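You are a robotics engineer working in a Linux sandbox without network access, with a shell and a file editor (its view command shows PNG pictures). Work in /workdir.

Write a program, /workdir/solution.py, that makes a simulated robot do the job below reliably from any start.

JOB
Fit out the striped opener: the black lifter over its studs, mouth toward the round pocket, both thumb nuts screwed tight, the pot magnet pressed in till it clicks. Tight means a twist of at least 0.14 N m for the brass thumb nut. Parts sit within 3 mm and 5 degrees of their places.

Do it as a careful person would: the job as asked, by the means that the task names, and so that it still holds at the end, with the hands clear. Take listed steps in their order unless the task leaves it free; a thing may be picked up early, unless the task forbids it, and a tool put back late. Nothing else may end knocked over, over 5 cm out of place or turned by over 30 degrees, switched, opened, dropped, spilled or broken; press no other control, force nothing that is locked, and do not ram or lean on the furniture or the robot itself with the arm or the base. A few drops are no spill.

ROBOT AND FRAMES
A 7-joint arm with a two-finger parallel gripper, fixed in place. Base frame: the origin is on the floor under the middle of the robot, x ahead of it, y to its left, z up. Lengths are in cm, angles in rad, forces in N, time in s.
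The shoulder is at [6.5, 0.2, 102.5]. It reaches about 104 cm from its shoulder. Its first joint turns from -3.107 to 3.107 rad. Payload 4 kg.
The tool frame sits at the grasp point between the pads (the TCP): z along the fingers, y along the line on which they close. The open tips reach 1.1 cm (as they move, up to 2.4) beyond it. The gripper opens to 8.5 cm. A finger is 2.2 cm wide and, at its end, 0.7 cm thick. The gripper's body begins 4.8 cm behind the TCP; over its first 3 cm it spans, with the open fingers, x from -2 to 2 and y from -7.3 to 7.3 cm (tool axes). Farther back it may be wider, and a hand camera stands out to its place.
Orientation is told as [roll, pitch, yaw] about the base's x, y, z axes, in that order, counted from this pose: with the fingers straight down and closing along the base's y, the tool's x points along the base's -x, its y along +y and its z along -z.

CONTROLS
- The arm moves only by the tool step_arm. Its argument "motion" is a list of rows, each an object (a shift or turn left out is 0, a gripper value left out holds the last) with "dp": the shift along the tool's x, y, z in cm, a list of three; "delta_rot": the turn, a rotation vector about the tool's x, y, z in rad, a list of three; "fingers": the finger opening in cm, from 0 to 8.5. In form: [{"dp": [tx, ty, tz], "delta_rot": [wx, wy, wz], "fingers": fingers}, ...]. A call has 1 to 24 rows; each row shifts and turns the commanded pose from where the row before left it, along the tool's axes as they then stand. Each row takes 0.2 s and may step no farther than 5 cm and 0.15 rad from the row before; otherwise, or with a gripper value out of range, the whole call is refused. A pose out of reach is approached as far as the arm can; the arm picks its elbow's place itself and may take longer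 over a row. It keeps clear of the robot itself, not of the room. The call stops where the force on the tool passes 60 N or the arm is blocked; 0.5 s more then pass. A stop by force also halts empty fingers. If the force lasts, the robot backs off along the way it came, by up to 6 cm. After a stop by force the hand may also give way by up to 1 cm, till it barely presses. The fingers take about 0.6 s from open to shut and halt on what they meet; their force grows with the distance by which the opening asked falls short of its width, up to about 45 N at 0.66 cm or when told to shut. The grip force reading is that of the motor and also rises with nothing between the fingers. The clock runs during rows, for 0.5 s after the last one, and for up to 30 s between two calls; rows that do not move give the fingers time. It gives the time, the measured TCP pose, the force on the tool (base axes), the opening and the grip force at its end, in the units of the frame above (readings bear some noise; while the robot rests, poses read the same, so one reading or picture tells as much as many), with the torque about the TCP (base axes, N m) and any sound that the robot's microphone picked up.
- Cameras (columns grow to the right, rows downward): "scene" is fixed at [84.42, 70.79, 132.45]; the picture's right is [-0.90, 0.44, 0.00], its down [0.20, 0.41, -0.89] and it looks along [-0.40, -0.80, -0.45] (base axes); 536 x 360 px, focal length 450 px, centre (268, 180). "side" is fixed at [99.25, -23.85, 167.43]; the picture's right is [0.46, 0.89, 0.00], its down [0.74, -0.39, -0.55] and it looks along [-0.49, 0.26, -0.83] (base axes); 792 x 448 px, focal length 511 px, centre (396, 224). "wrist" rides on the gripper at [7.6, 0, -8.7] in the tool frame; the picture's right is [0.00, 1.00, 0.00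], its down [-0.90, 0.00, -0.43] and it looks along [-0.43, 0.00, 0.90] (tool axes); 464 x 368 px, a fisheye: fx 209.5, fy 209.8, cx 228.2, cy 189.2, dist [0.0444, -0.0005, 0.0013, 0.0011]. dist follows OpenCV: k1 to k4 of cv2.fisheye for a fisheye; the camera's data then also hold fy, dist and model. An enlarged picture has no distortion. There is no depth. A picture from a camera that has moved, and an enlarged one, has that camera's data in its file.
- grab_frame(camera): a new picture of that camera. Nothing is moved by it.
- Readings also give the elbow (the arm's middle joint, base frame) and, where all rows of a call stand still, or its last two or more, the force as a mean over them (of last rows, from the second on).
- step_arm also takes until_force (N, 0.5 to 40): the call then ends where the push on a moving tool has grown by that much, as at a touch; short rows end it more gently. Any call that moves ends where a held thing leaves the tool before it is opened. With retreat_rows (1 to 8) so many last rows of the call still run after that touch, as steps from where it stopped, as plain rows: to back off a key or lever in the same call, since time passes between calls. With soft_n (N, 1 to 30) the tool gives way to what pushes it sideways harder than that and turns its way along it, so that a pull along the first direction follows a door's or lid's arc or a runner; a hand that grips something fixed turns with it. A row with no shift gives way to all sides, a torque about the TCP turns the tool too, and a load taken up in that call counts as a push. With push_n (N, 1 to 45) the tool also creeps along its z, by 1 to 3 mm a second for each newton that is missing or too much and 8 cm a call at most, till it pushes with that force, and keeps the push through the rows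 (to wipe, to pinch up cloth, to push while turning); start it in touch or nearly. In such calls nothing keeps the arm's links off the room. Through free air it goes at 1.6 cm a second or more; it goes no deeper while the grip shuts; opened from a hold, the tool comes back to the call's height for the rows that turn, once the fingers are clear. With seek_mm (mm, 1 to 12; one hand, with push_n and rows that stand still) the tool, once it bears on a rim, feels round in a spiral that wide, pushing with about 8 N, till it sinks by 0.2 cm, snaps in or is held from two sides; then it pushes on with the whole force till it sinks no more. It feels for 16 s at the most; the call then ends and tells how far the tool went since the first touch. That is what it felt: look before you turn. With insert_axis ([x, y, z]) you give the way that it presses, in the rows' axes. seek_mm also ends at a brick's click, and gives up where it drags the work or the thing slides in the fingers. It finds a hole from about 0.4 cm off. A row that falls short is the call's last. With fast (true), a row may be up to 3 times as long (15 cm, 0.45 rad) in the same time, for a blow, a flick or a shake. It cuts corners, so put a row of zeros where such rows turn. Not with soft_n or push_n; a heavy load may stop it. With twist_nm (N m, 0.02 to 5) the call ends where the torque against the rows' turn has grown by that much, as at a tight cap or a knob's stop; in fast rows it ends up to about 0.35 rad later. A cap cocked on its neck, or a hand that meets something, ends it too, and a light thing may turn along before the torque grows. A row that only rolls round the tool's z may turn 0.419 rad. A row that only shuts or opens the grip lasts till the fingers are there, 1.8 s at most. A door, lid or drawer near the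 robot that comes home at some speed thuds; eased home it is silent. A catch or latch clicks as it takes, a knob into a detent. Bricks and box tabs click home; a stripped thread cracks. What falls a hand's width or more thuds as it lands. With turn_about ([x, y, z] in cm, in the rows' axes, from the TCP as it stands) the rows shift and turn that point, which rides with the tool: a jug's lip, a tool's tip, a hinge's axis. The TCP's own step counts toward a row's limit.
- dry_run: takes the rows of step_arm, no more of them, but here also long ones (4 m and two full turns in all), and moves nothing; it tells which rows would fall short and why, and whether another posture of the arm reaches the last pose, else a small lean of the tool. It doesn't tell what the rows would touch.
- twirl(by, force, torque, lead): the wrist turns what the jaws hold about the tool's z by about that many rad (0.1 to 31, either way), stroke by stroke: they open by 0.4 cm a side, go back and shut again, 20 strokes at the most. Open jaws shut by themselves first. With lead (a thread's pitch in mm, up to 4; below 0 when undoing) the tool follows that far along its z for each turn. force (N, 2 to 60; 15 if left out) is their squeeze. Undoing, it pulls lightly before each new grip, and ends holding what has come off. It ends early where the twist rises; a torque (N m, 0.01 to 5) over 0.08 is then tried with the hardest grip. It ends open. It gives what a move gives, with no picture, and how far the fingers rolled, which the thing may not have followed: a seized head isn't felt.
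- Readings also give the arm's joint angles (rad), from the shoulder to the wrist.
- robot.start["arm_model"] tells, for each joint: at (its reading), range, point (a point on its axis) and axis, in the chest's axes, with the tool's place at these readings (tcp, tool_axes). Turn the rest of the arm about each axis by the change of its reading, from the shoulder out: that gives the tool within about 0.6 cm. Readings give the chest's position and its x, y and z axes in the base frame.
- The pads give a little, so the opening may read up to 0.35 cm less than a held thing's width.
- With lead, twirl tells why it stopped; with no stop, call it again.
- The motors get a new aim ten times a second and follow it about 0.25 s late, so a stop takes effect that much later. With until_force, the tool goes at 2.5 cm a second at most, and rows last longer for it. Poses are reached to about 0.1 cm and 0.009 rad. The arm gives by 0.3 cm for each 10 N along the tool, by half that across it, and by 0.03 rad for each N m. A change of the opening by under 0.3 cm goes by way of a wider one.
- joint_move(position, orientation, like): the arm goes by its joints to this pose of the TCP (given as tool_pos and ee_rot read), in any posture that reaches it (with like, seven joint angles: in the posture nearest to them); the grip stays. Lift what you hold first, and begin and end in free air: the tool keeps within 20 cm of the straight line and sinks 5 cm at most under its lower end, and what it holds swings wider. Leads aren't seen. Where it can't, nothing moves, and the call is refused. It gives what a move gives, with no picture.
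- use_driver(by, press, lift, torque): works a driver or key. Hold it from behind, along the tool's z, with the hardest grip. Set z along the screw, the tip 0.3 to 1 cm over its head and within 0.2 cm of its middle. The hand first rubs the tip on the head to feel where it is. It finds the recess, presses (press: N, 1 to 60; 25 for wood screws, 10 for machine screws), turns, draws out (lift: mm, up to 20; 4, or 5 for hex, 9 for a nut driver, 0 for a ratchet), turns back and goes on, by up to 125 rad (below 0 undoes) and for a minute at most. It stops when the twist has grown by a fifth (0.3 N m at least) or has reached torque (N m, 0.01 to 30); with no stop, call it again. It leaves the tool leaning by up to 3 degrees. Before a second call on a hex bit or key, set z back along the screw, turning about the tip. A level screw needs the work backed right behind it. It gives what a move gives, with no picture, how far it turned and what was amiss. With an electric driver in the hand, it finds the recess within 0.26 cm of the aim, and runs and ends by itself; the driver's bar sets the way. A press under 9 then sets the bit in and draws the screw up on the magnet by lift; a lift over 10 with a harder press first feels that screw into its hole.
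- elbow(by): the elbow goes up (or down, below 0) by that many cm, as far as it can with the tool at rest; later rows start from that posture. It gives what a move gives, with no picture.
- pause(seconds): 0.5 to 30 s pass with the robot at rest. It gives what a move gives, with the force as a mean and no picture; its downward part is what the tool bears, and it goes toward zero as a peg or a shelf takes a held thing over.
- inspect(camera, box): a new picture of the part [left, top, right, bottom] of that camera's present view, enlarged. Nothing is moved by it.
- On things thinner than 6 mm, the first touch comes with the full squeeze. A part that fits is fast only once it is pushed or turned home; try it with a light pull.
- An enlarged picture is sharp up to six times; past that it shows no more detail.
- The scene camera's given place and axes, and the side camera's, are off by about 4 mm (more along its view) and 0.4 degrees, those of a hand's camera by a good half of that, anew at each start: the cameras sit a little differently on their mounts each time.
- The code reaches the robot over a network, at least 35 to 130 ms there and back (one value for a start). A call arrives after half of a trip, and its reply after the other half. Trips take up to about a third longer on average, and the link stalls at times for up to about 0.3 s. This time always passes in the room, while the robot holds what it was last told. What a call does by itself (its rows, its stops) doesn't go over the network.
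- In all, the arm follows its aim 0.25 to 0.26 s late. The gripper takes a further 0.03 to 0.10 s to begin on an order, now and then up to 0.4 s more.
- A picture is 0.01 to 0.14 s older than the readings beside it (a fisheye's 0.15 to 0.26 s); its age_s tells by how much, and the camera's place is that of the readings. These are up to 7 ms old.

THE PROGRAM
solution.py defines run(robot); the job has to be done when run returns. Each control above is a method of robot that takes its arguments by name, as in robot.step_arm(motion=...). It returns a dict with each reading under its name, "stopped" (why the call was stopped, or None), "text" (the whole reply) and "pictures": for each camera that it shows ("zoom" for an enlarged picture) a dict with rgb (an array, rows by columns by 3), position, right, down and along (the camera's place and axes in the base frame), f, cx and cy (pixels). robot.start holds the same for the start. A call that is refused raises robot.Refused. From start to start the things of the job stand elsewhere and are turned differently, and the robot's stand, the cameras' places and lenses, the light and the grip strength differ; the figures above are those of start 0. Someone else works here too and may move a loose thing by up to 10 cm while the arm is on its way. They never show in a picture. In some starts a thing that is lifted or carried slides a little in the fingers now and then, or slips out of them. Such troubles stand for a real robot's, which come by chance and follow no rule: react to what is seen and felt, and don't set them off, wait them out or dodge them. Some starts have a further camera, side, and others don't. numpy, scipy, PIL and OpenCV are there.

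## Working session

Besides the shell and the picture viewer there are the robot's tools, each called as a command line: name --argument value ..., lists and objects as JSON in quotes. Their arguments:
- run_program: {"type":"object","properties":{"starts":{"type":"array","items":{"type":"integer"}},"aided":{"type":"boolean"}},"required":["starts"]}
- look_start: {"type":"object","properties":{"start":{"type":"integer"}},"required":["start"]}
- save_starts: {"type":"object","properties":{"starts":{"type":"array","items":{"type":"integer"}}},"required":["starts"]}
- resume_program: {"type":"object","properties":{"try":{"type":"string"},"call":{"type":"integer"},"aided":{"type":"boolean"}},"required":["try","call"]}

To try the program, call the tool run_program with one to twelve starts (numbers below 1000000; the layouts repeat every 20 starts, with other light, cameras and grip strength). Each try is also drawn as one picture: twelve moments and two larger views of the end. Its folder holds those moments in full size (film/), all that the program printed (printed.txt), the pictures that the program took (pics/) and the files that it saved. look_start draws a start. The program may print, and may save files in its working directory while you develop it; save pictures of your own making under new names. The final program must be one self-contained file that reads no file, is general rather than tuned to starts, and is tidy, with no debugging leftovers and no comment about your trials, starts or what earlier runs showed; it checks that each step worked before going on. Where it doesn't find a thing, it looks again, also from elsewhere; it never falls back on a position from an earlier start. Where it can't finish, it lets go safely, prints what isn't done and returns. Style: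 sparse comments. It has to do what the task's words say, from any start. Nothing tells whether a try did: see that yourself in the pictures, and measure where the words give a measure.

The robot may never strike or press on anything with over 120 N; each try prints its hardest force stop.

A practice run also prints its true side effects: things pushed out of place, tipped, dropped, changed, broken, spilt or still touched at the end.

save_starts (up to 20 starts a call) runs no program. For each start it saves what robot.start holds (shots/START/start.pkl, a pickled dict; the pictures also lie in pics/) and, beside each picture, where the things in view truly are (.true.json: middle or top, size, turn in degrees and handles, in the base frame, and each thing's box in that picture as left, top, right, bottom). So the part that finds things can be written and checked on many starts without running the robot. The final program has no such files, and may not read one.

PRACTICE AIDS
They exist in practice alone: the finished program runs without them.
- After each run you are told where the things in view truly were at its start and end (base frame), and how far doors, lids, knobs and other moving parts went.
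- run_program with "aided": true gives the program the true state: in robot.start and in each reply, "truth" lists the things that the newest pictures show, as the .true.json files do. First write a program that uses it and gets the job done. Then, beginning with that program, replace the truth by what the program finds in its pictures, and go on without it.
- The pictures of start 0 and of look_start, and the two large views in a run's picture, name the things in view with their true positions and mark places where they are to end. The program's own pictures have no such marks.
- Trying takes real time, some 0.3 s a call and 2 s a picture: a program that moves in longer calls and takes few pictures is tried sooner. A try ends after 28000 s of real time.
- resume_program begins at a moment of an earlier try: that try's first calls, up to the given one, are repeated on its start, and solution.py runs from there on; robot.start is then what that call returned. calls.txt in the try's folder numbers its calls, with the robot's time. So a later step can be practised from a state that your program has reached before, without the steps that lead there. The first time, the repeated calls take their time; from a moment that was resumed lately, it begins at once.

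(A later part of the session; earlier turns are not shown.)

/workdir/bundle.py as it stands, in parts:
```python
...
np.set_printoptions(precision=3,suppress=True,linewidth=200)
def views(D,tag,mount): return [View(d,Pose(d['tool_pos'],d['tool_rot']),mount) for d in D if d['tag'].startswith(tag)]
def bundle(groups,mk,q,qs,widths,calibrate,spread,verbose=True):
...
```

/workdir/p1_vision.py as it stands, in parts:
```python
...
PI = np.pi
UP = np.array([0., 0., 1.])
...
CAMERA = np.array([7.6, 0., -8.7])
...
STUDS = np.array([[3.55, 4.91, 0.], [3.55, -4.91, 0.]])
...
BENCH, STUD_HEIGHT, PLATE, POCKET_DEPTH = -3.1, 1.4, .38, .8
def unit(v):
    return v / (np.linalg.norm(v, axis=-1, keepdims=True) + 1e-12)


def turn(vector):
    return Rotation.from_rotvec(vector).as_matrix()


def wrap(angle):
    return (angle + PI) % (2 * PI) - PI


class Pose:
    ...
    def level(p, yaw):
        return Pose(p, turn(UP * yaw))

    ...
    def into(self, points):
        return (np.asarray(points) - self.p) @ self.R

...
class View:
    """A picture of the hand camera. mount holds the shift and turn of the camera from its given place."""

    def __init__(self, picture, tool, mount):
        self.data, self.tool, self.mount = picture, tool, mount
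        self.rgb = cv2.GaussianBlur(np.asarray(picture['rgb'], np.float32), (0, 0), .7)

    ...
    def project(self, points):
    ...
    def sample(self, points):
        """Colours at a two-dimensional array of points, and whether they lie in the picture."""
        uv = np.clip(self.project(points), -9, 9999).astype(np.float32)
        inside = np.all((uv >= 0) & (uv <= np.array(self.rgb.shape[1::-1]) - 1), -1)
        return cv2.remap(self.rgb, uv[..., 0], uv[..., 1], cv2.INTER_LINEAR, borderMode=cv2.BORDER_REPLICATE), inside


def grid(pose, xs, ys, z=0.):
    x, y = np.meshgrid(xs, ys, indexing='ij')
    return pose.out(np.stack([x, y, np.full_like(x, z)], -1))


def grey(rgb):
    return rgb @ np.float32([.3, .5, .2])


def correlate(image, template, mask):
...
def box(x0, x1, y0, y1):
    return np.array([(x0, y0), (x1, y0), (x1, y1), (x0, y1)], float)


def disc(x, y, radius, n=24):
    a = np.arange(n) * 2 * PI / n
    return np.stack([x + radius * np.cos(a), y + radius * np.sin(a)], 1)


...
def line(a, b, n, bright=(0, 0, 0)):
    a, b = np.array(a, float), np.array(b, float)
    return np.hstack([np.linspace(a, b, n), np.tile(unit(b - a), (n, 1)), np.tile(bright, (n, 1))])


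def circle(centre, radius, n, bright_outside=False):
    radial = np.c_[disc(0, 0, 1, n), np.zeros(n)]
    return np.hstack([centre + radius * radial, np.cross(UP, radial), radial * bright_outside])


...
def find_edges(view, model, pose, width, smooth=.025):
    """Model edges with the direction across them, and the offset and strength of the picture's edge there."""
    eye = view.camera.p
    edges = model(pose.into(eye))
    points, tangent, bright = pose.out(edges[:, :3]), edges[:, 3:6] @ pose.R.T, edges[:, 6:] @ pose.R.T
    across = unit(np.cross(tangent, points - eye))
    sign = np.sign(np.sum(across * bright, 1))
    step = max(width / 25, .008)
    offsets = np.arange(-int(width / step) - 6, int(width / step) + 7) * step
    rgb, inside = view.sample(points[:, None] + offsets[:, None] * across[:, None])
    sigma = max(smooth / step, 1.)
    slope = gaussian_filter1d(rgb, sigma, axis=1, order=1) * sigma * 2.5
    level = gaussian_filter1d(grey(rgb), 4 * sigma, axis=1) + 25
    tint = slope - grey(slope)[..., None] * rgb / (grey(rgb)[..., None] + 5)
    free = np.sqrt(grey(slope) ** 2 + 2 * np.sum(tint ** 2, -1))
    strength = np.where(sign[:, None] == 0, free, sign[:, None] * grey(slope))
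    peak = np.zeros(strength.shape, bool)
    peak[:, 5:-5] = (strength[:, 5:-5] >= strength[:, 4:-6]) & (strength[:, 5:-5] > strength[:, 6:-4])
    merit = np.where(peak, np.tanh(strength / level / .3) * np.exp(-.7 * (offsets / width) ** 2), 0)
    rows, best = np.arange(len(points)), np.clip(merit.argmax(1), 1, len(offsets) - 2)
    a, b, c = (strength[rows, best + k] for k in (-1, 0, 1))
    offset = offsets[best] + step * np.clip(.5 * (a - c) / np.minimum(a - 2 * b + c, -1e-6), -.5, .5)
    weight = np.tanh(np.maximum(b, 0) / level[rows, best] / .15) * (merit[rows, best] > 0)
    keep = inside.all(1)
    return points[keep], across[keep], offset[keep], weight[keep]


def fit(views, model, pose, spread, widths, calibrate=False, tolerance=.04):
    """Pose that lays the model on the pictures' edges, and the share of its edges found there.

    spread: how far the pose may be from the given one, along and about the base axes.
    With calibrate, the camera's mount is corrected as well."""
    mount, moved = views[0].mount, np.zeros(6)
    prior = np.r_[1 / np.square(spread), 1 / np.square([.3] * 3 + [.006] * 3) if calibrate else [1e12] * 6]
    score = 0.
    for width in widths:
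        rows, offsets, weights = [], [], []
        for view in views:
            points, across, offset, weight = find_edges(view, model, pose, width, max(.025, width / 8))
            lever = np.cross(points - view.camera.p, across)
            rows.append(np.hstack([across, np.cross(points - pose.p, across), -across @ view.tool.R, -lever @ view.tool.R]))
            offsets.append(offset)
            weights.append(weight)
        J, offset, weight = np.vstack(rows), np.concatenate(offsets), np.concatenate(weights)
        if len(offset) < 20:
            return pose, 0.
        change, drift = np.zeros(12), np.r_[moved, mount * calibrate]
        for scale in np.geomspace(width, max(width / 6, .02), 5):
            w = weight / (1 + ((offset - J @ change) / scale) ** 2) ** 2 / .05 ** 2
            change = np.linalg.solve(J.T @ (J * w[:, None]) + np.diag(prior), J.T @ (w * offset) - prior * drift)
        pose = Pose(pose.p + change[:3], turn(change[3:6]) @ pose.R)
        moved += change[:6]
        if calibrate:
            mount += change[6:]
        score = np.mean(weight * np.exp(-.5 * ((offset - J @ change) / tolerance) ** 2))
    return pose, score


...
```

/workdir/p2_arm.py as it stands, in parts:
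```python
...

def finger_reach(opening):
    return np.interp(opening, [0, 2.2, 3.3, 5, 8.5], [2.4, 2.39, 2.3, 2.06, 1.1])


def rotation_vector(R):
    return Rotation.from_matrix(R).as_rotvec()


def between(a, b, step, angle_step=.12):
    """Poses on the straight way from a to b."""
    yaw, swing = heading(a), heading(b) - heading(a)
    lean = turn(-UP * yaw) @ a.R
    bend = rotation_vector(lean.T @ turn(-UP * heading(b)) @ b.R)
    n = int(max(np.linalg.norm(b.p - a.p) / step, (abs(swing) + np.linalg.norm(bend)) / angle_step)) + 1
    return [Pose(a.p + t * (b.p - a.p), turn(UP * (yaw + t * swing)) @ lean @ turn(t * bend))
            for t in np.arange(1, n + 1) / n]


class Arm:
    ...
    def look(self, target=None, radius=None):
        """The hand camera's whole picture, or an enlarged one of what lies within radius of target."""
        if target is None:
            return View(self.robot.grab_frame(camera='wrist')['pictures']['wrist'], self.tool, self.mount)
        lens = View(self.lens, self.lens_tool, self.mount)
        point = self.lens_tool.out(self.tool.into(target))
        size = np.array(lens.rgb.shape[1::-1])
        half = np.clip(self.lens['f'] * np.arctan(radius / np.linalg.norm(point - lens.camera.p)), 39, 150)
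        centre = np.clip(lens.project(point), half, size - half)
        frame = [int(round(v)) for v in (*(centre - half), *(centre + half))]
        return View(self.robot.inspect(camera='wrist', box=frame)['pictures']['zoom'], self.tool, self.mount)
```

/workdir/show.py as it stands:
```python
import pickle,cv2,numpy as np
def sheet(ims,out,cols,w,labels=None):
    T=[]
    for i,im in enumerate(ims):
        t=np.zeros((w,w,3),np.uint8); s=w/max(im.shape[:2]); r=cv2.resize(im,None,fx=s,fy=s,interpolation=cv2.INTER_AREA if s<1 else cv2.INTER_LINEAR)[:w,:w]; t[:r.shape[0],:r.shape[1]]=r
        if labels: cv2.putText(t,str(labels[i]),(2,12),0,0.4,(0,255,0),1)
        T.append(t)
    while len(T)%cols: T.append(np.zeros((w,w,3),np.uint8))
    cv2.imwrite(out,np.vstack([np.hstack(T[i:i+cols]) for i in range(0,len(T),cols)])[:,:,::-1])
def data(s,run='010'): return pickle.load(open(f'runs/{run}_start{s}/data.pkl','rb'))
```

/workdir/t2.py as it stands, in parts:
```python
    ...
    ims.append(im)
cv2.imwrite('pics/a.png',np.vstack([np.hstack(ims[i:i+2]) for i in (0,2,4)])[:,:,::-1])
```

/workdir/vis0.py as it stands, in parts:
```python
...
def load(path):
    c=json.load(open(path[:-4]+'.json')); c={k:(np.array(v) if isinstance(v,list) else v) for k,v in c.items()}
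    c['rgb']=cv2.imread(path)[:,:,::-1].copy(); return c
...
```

```bash
cd /workdir
cat > t11.py <<'E'
from show import *
ims=[];L=[]
for s in (3,4):
    D=data(s,'012')
    for d in D:
        if d['tag'].split()[0] in('top','side','pre','grip','turned'):
            ims.append(d['rgb'][60:-60,60:-60]); L.append(f"{s} {d['tag'].replace('pot magnet','')} t{d['truth']['tilt']} w{d['width']}")
sheet(ims[:28]+ims[32:60],'pics/a.png',7,230,L[:28]+L[32:60])
E
python3 t11.py
```

```text
(no output)
```

View /workdir/pics/a.png

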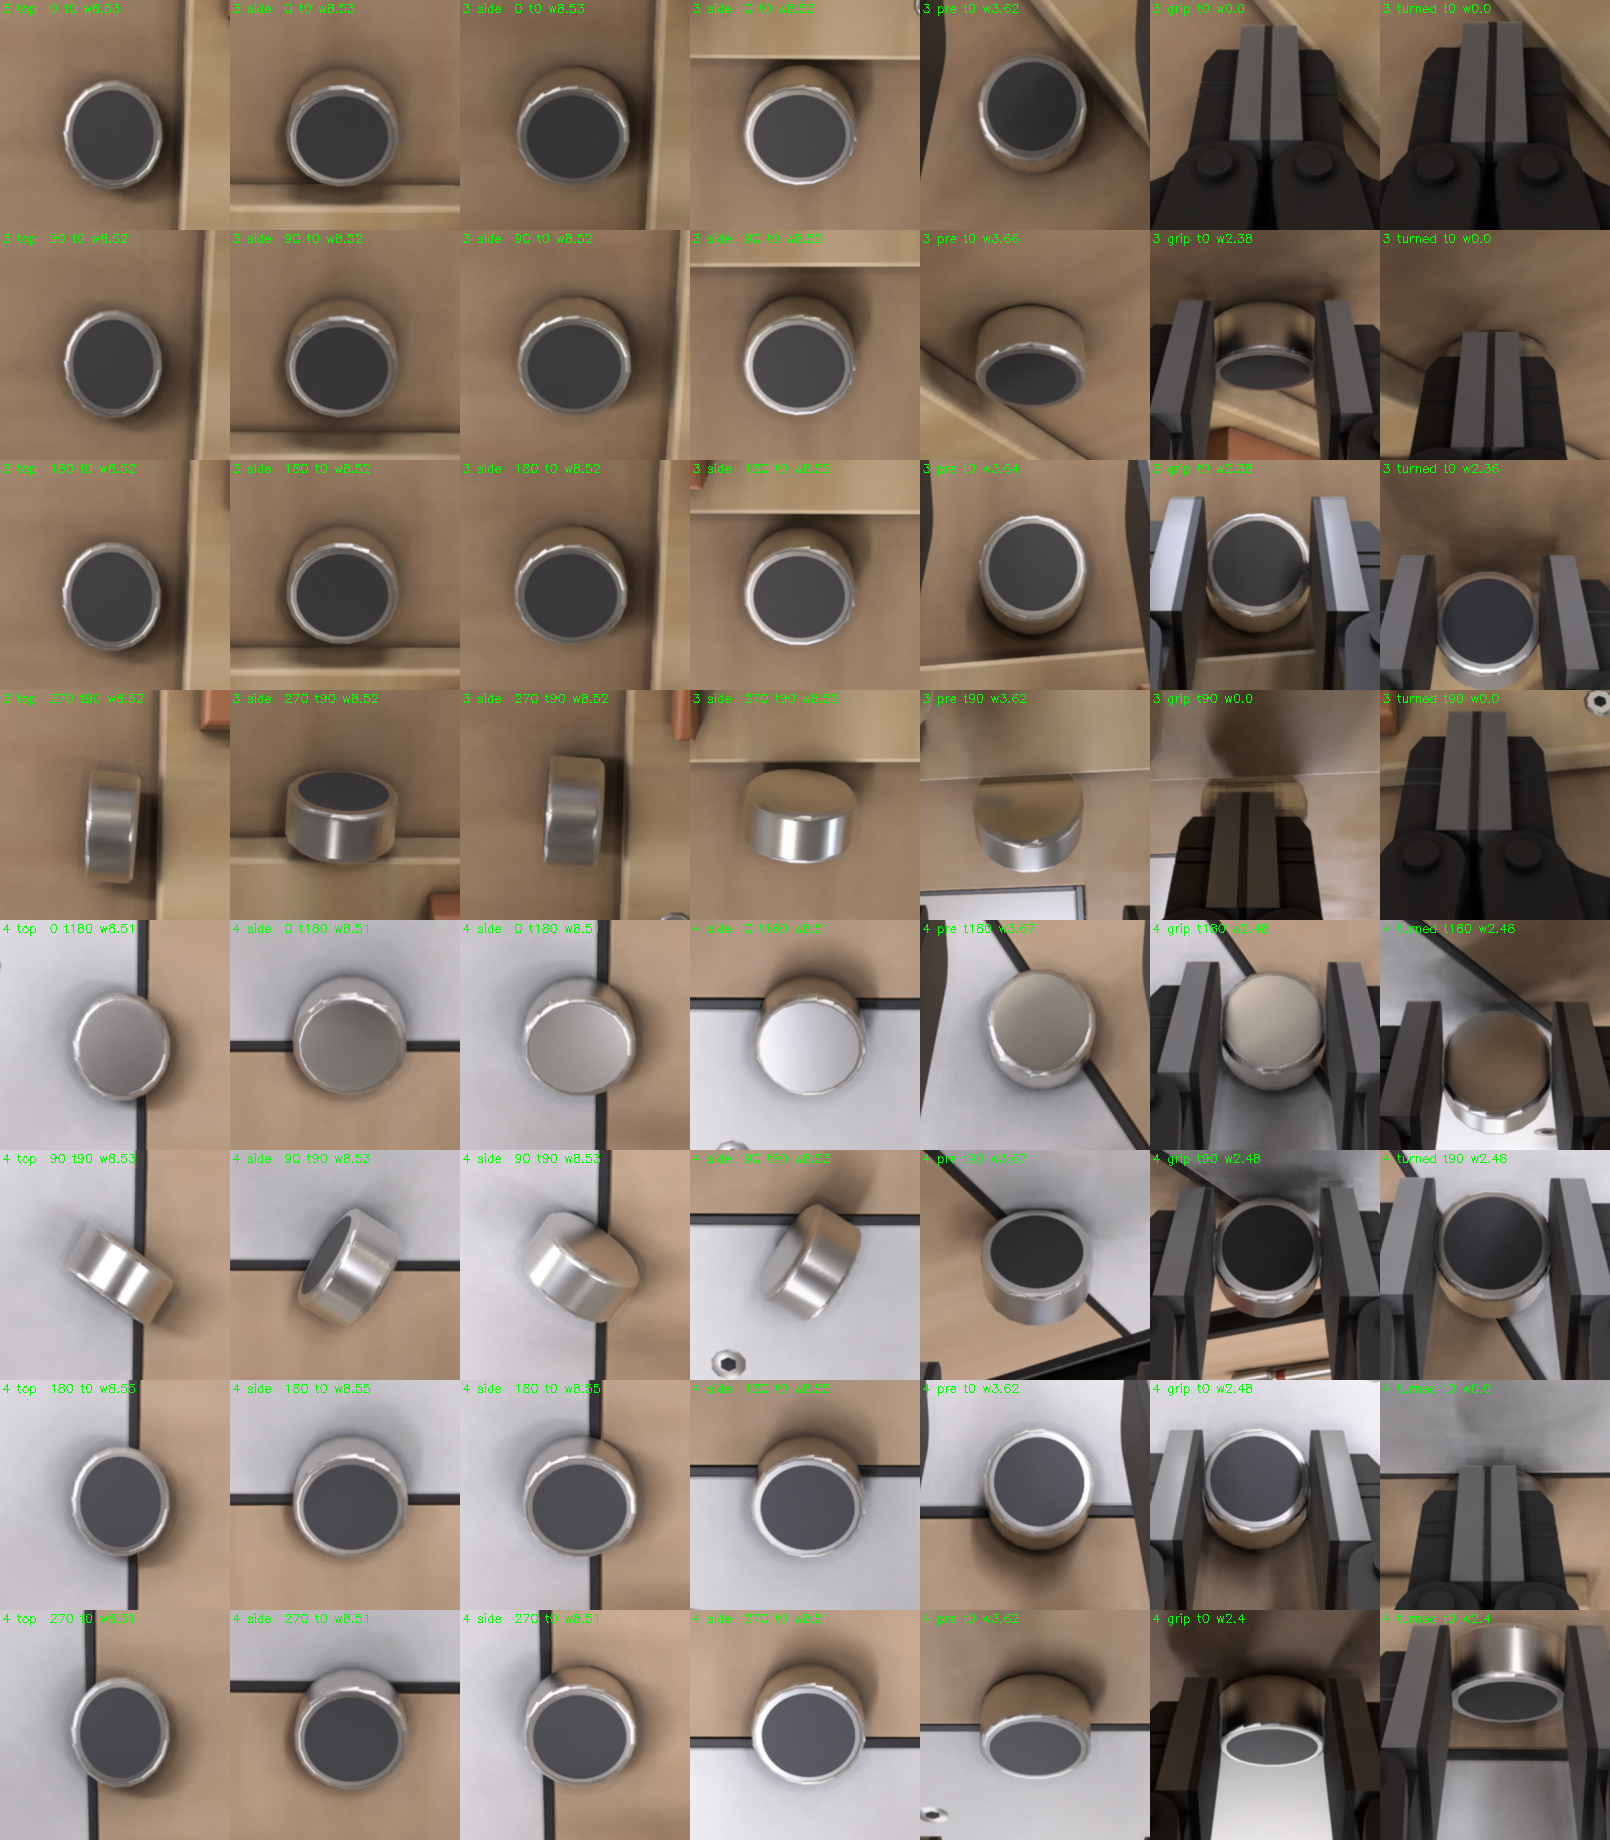

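View /workdir/runs/012_start13/film.png

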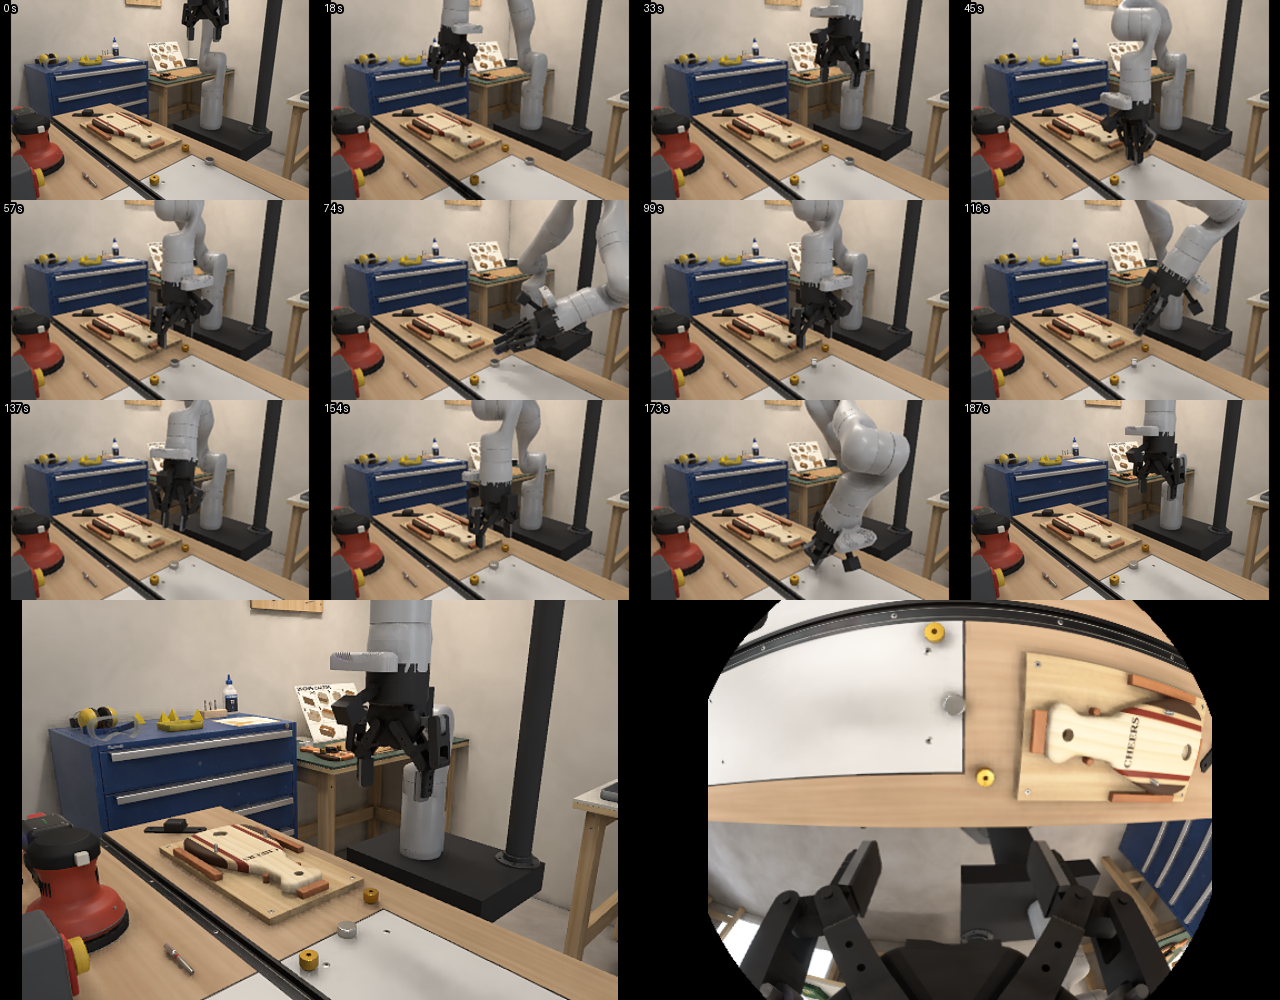

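```bash
cd /workdir
python3 - <<'E'
s=open('p1_vision.py').read()
s=s.replace('''    def __init__(self, picture, tool, mount):
        self.data, self.tool, self.mount = picture, tool, mount
''','''    def __init__(self, picture, tool, opening, mount):
        self.data, self.tool, self.opening, self.mount = picture, tool, opening, mount
''')
s=s.replace('''borderMode=cv2.BORDER_REPLICATE), inside

''','''borderMode=cv2.BORDER_REPLICATE), inside

    def behind_fingers(self, points):
        ray = self.tool.into(points) - CAMERA
        tip, hidden = finger_reach(self.opening), np.zeros(ray.shape[:-1], bool)
        for back in (0, .4, .8, 1.3, 2, 2.8, 3.7, 4.7, 6):
            t = (tip - back - CAMERA[2]) / np.maximum(ray[..., 2], .1)
            x, y = CAMERA[0] + t * ray[..., 0], abs(t * ray[..., 1]) - self.opening / 2
            hidden |= (t < 1) & (abs(x) < 1.3 + .1 * back) & (y > 0) & (y < 1 + .6 * back)
        return hidden

''')
s=s.replace("    keep = inside.all(1)\n","    keep = inside.all(1) & ~view.behind_fingers(points)\n")
s=s.replace('''def wrap(angle):''','''def rotation_vector(R):
    return Rotation.from_matrix(R).as_rotvec()


def finger_reach(opening):
    return np.interp(opening, [0, 2.2, 3.3, 5, 8.5], [2.4, 2.39, 2.3, 2.06, 1.1])


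def wrap(angle):''')
s=s.replace('''and the share of its edges found there.''','''and how well each of its edges is found there (0 to 1).''')
s=s.replace("    score = 0.\n    for width","    for width").replace("            return pose, 0.\n","            return pose, np.zeros(20)\n")
s=s.replace('''        score = np.mean(weight * np.exp(-.5 * ((offset - J @ change) / tolerance) ** 2))
    return pose, score''','''    return pose, weight * np.exp(-.5 * ((offset - J @ change) / tolerance) ** 2)''')
open('p1_vision.py','w').write(s)
s=open('p2_arm.py').read()
a=s.index('def finger_reach'); b=s.index('def between')
s=s[:a]+s[b:]
s=s.replace("self.tool, self.mount)","self.tool, self.width, self.mount)").replace("self.lens_tool, self.mount)","self.lens_tool, self.width, self.mount)")
open('p2_arm.py','w').write(s)
s=open('bundle.py').read()
s=s.replace("View(d,Pose(d['tool_pos'],d['tool_rot']),mount)","view(d,mount)").replace("def views(","def view(d,mount): return View(d,Pose(d['tool_pos'],d['tool_rot']),d['width'],mount)\ndef views(")
open('bundle.py','w').write(s)
E
cat > p1b_parts.py <<'E'


def drum_edges(eye, radius, low, high, n=36):
    edges = []
    for z, facing in ((high, eye[2] > high), (low, eye[2] < low)):
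        rim = circle([0, 0, z], radius, n)
        edges.append(rim if facing else rim[rim[:, :2] @ eye[:2] > radius ** 2 + .2 * radius * np.hypot(*eye[:2])])
    if np.hypot(*eye[:2]) > .4 * np.linalg.norm(eye):
        middle, half = np.arctan2(eye[1], eye[0]), np.arccos(radius / np.hypot(*eye[:2]))
        for angle in (middle - half, middle + half):
            foot = radius * np.array([np.cos(angle), np.sin(angle)])
            edges.append(line([*foot, low + .1], [*foot, high - .1], int(5 * (high - low))))
    return np.vstack(edges)


def nut_edges(eye):
    collar = drum_edges(eye, .6, -.85, -.41, 24)
    if eye[2] > -.41:
        crossing = collar[:, :3] + (eye - collar[:, :3]) * ((-.41 - collar[:, 2:3]) / (eye[2] - collar[:, 2:3]))
        collar = collar[np.hypot(crossing[:, 0], crossing[:, 1]) > 1.2]
    edges = [drum_edges(eye, 1.075, -.41, .79), collar]
    if abs(eye[2]) > .3 * np.linalg.norm(eye):
        edges.append(circle([0, 0, .85 * np.sign(eye[2])], .3, 24, True))
    return np.vstack(edges)


def magnet_edges(eye):
    edges = [drum_edges(eye, 1.22, -.47, .57)]
    if eye[2] > .25 * np.linalg.norm(eye):
        edges.append(circle([0, 0, .62], 1.015, 36, True))
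    return np.vstack(edges)


def rounded(x0, x1, y, radius):
    ring = disc(0, 0, radius, 16)
    return np.vstack([ring + [cx, cy] for cx in (x0 + radius, x1 - radius) for cy in (radius - y, y - radius)])


def prism(*levels):
    """Corners of a convex body from (outline, height) pairs."""
    hulls = [(cv2.convexHull(np.float32(outline))[:, 0], z) for outline, z in levels]
    return np.vstack([np.c_[hull, np.full(len(hull), z)] for hull, z in hulls])


def lifter_edges(eye):
    """Silhouette of the lifter's convex pieces, and its two holes."""
    along = unit(-eye)
    side = unit(np.cross(along, np.eye(3)[np.argmin(abs(along))]))
    plane = np.array([side, np.cross(along, side)]).T

    def flat(points):
        return np.float32((points - eye) @ plane / ((points - eye) @ along)[:, None] * np.linalg.norm(eye))

    rims = [piece[cv2.convexHull(flat(piece), returnPoints=False)[:, 0]] for piece in LIFTER.pieces]
    groups = []
    for rim in rims:
        ends = np.vstack([rim, rim[:1]])
        run = np.r_[0, np.cumsum(np.linalg.norm(np.diff(flat(ends), axis=0), axis=1))]
        at = np.arange(.1, run[-1], .3)
        points = np.stack([np.interp(at, run, column) for column in ends.T], 1)
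        tangent = unit(np.diff(ends, axis=0))[np.searchsorted(run, at) - 1]
        outward = unit(np.cross(tangent, points - eye))
        groups.append(np.hstack([points, tangent, outward * np.sign(np.sum(outward * (points - rim.mean(0)), 1))[:, None]]))
    if abs(along[2]) > .6:
        for y in STUDS[:, 1]:
            hole = circle([0, y, 0], .33, 20, True) * np.repeat([1, 1, -1], 3)
            wall_shows = np.sum(hole[:, 6:] * (eye - hole[:, :3]), 1) > 0
            hole[:, 2] = PLATE * (wall_shows != (eye[2] > 0)) - 1.1
            groups[0] = np.vstack([groups[0], hole])
    for i, edges in enumerate(groups):
        for outline in (flat(rim) for j, rim in enumerate(rims) if j != i):
            edges = edges[np.array([cv2.pointPolygonTest(outline, (float(u), float(v)), True) < -.08
                                    for u, v in flat(edges[:, :3])], bool)]
        groups[i] = edges
    return np.vstack(groups)


def chroma(rgb):
    log = np.log(rgb + 12)
    return log[..., 0] - log[..., 1], log[..., 1] - log[..., 2]


def brass_colour(rgb):
    red, yellow = chroma(rgb)
    return np.clip((yellow - .8 * red - .15) / .35, 0, 1)


def steel_colour(rgb):
    return np.clip(1.3 - np.hypot(*chroma(rgb)) / .3, .2, 1)


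def black_colour(rgb):
    return steel_colour(rgb) * np.clip((150 - grey(rgb)) / 60, 0, 1)


class Part:
    """Origin in the middle of the piece that is gripped, z up when it stands as it is to be fitted."""

    def __init__(self, name, edges, colour, pieces, width, tip_height):
        self.name, self.edges, self.colour, self.pieces = name, edges, colour, pieces
        self.width, self.tip_height = width, tip_height
        self.corners = np.vstack(pieces)
        self.radius = np.linalg.norm(self.corners, axis=1).max()
        self.round = self.radius < 2

    def rest_height(self, R):
        return -(self.corners @ R[2]).min()

    def attitudes(self, tipped):
        """Ways in which it may lie: upright, or otherwise."""
        if not self.round:
            tilts = (-PI / 2, PI) if tipped else (0,)
            return [turn(UP * yaw) @ turn([0, tilt, 0]) for tilt in tilts for yaw in np.arange(72) * PI / 36]
        if not tipped:
            return [np.eye(3)]
        return [turn([0, PI, 0])] + [turn(UP * yaw) @ turn([0, PI / 2, 0]) for yaw in np.arange(16) * PI / 8]


NUT = Part('thumb nut', nut_edges, brass_colour,
           [prism((disc(0, 0, .6), -.85), (disc(0, 0, 1.1), -.41), (disc(0, 0, 1.1), .85))], 2.15, .5)
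MAGNET = Part('pot magnet', magnet_edges, steel_colour,
              [prism((disc(0, 0, 1.24), -.6), (disc(0, 0, 1.24), .6))], 2.45, .5)
LIFTER = Part('lifter', lifter_edges, black_colour,
              [prism(*[(rounded(-1.405, 1.405, 6.11, .65), z) for z in (-1.1, PLATE - 1.1)]),
               prism(*[(rounded(-1.55, 1.55, 1.9, .45), z) for z in (-1.1, .75)], (rounded(-1.3, 1.3, 1.65, .25), 1.1)),
               prism(*[(box(1.3, 3.45, -1.55, 1.55), z) for z in (-1.1, PLATE - 1.1)]),
               prism(*[(box(2.9, 3.4, -1.1, 1.1), z) for z in (-1., -.2)])], 3.8, .8)
E
cat > t12.py <<'E'
import os; os.system('cat p1_vision.py p1b_parts.py > vis.py')
from bundle import *
from vis import *
import vis
C=pickle.load(open('cal2.pkl','rb'))
ims=[];G=[]
for s in C:
    D=data(s); m,p,R=C[s]
    for i,d in enumerate(D):
        if d['tag']=='top black lifter' and i+2<len(D) and D[i+2]['tag']=='open black lifter':
            V=[view(e,m) for e in D[i:i+5]]
            t=[t for t in D[i+1]['truth'] if t['name']=='black lifter'][0]
            o=Pose.level([*t['centre'][:2],p[2]-2],np.radians(t['yaw']))@Pose([-1,0,0])
            t0=time.time(); o2,mt=fit(V[:2],lifter_edges,o,[.5,.5,.3,.2,.2,.2],[.4,.25,.15,.08]); print(s,o2.p-o.p,np.degrees(rotation_vector(o2.R@o.R.T)),mt.mean(),len(mt),time.time()-t0)
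            print('  ',[fit([v],lifter_edges,o2,[.1]*3+[.02]*3,[.15,.08])[1].mean().round(2) for v in V[:4]])
            for v in V[:4]:
                im=(255*(v.data['rgb']/255)**.6).astype(np.uint8)
                P,_,off,w=find_edges(v,lifter_edges,o2,.15)
                for u,of,ww in zip(v.project(P),off,w): cv2.circle(im,tuple(np.int32(u.round())),1,(0,255,0) if abs(of)<.04 and ww>.5 else (255,0,0),-1)
                ims.append(im[130:370])
cv2.imwrite('pics/a.png',cv2.resize(np.vstack([np.hstack(ims[i:i+2]) for i in range(0,8,2)]),None,fx=1.7,fy=1.7)[:,:,::-1])
E
python3 t12.py
```

```text
0 [-0.111 -0.141  0.007] [-0.578  0.286  0.254] 0.7655539582654562 265 0.07217073440551758
   [np.float64(0.8), np.float64(0.75), np.float64(0.63), np.float64(0.64)]
1 [-0.11  -0.005 -0.007] [ 0.024  0.558 -0.285] 0.7821918539513065 275 0.06796765327453613
   [np.float64(0.82), np.float64(0.75), np.float64(0.62), np.float64(0.61)]
3 [-0.094  0.01  -0.007] [-0.316  0.334 -0.269] 0.6843345942931196 273 0.06820988655090332
   [np.float64(0.7), np.float64(0.69), np.float64(0.61), np.float64(0.6)]
9 [ 0.024 -0.042  0.067] [-0.735 -0.07  -0.233] 0.6096250026132326 274 0.06735587120056152
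   [np.float64(0.58), np.float64(0.67), np.float64(0.66), np.float64(0.61)]
11 [0.097 0.064 0.034] [-0.876 -0.342 -0.406] 0.7174394158285448 279 0.05633735656738281
   [np.float64(0.78), np.float64(0.76), np.float64(0.71), np.float64(0.65)]
```

View /workdir/pics/a.png

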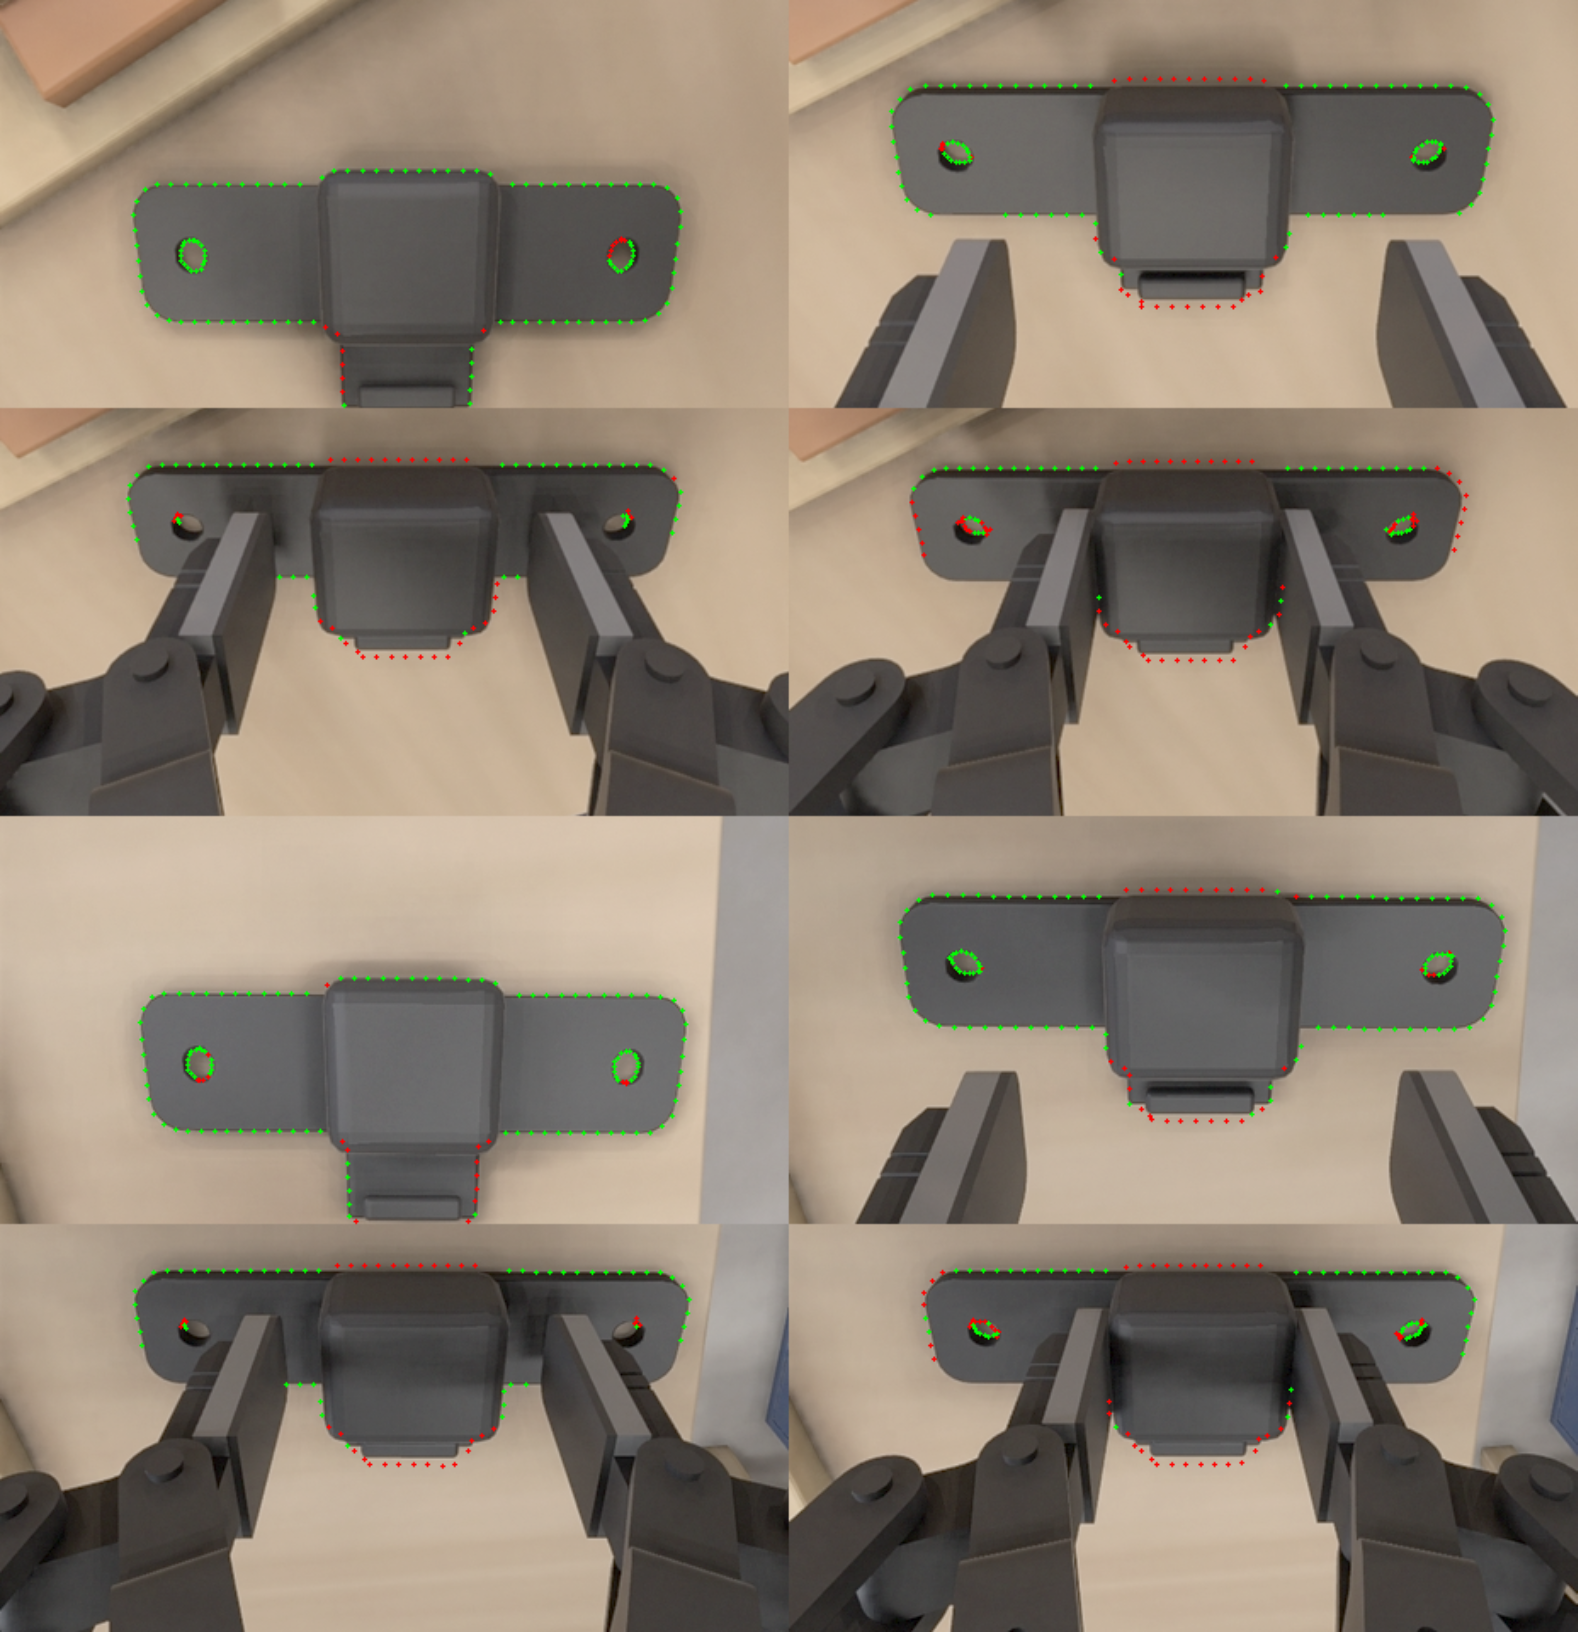

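```bash
cd /workdir && sed -i 's/hidden |= (t < 1) & (abs(x) < 1.3 + .1 \* back) & (y > 0) & (y < 1 + .6 \* back)/hidden |= (t < 1) \& (abs(x) < 1.2 + .05 * back) \& (y > 0) \& (y < .85 + .35 * back)/' p1_vision.py && cat > t13.py <<'E'
import os; os.system('cat p1_vision.py p1b_parts.py > vis.py')
from bundle import *
from vis import *
import vis
C=pickle.load(open('cal2.pkl','rb'))
G=[]
for s in C:
    D=data(s); m,p,R=C[s]
    for i,d in enumerate(D):
        if d['tag']=='top black lifter' and i+2<len(D) and D[i+2]['tag']=='open black lifter':
            V=[view(e,m) for e in D[i:i+3]]
            t=[t for t in D[i+1]['truth'] if t['name']=='black lifter'][0]
            o=Pose.level([*t['centre'][:2],p[2]-2],np.radians(t['yaw']))@Pose([-1,0,0])
            o2,mt=fit(V[:2],lifter_edges,o,[.5,.5,.3,1e-4,1e-4,.2],[.4,.25,.15,.08]); G.append((V,o2)); print(t['yaw'],np.degrees(V[1].tool.yaw))
def setq(q):
    LIFTER.pieces=[prism(*[(rounded(-1.405, 1.405, 6.11, q[12]), z) for z in (-1.1, PLATE - 1.1)]),
               prism(*[(rounded(-q[0], q[0], q[1], q[2]), z) for z in (PLATE-1.1, q[3])], (rounded(-q[4], q[4], q[1]-q[0]+q[4], max(.05,q[2]-q[0]+q[4])), 1.1)),
               prism(*[(box(1.3, q[5], -q[6], q[6]), z) for z in (-1.1, q[7])]),
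               prism(*[(box(q[8], q[9], -q[10], q[10]), z) for z in (-1., q[11])])]
def sc(q):
    setq(q); t=[]
    for V,o in G:
        for v in V:
            _,_,off,w=find_edges(v,lifter_edges,o,.2); t.append(w*(np.exp(-.5*(off/.04)**2)+np.exp(-.5*(off/.1)**2))/2)
    return np.concatenate(t).mean()
q=np.array([1.55,1.9,.45,.75,1.3,3.4,1.55,-.72,2.9,3.35,1.1,-.3,.65]); b=sc(q)
for st in (.1,.05,.05,.03):
    for k in range(len(q)):
        for sg in (1,-1):
            while True:
                d=q.copy(); d[k]+=sg*st; c=sc(d)
                if c>b+2e-4: q,b=d,c
                else: break
    print(b,q)
E
python3 t13.py
```

```text
-117.0 63.002018234285906
174.0 -5.878126059742818
-152.0 27.87970539276645
-84.0 -84.20145665412637
-54.0 -54.006580850731986
0.784415306087018 [ 1.55  1.9   0.45  0.75  1.3   3.3   1.55 -0.52  2.9   3.35  1.1  -0.3   0.75]
0.7932986401106027 [ 1.55  1.85  0.45  0.8   1.3   3.3   1.55 -0.52  2.9   3.3   1.2  -0.3   0.7 ]
0.7964470185981449 [ 1.55  1.85  0.45  0.8   1.3   3.35  1.55 -0.57  2.9   3.3   1.2  -0.3   0.7 ]
0.8051664960573088 [ 1.55  1.85  0.42  0.8   1.3   3.35  1.58 -0.69  2.9   3.3   1.17 -0.3   0.73]
```

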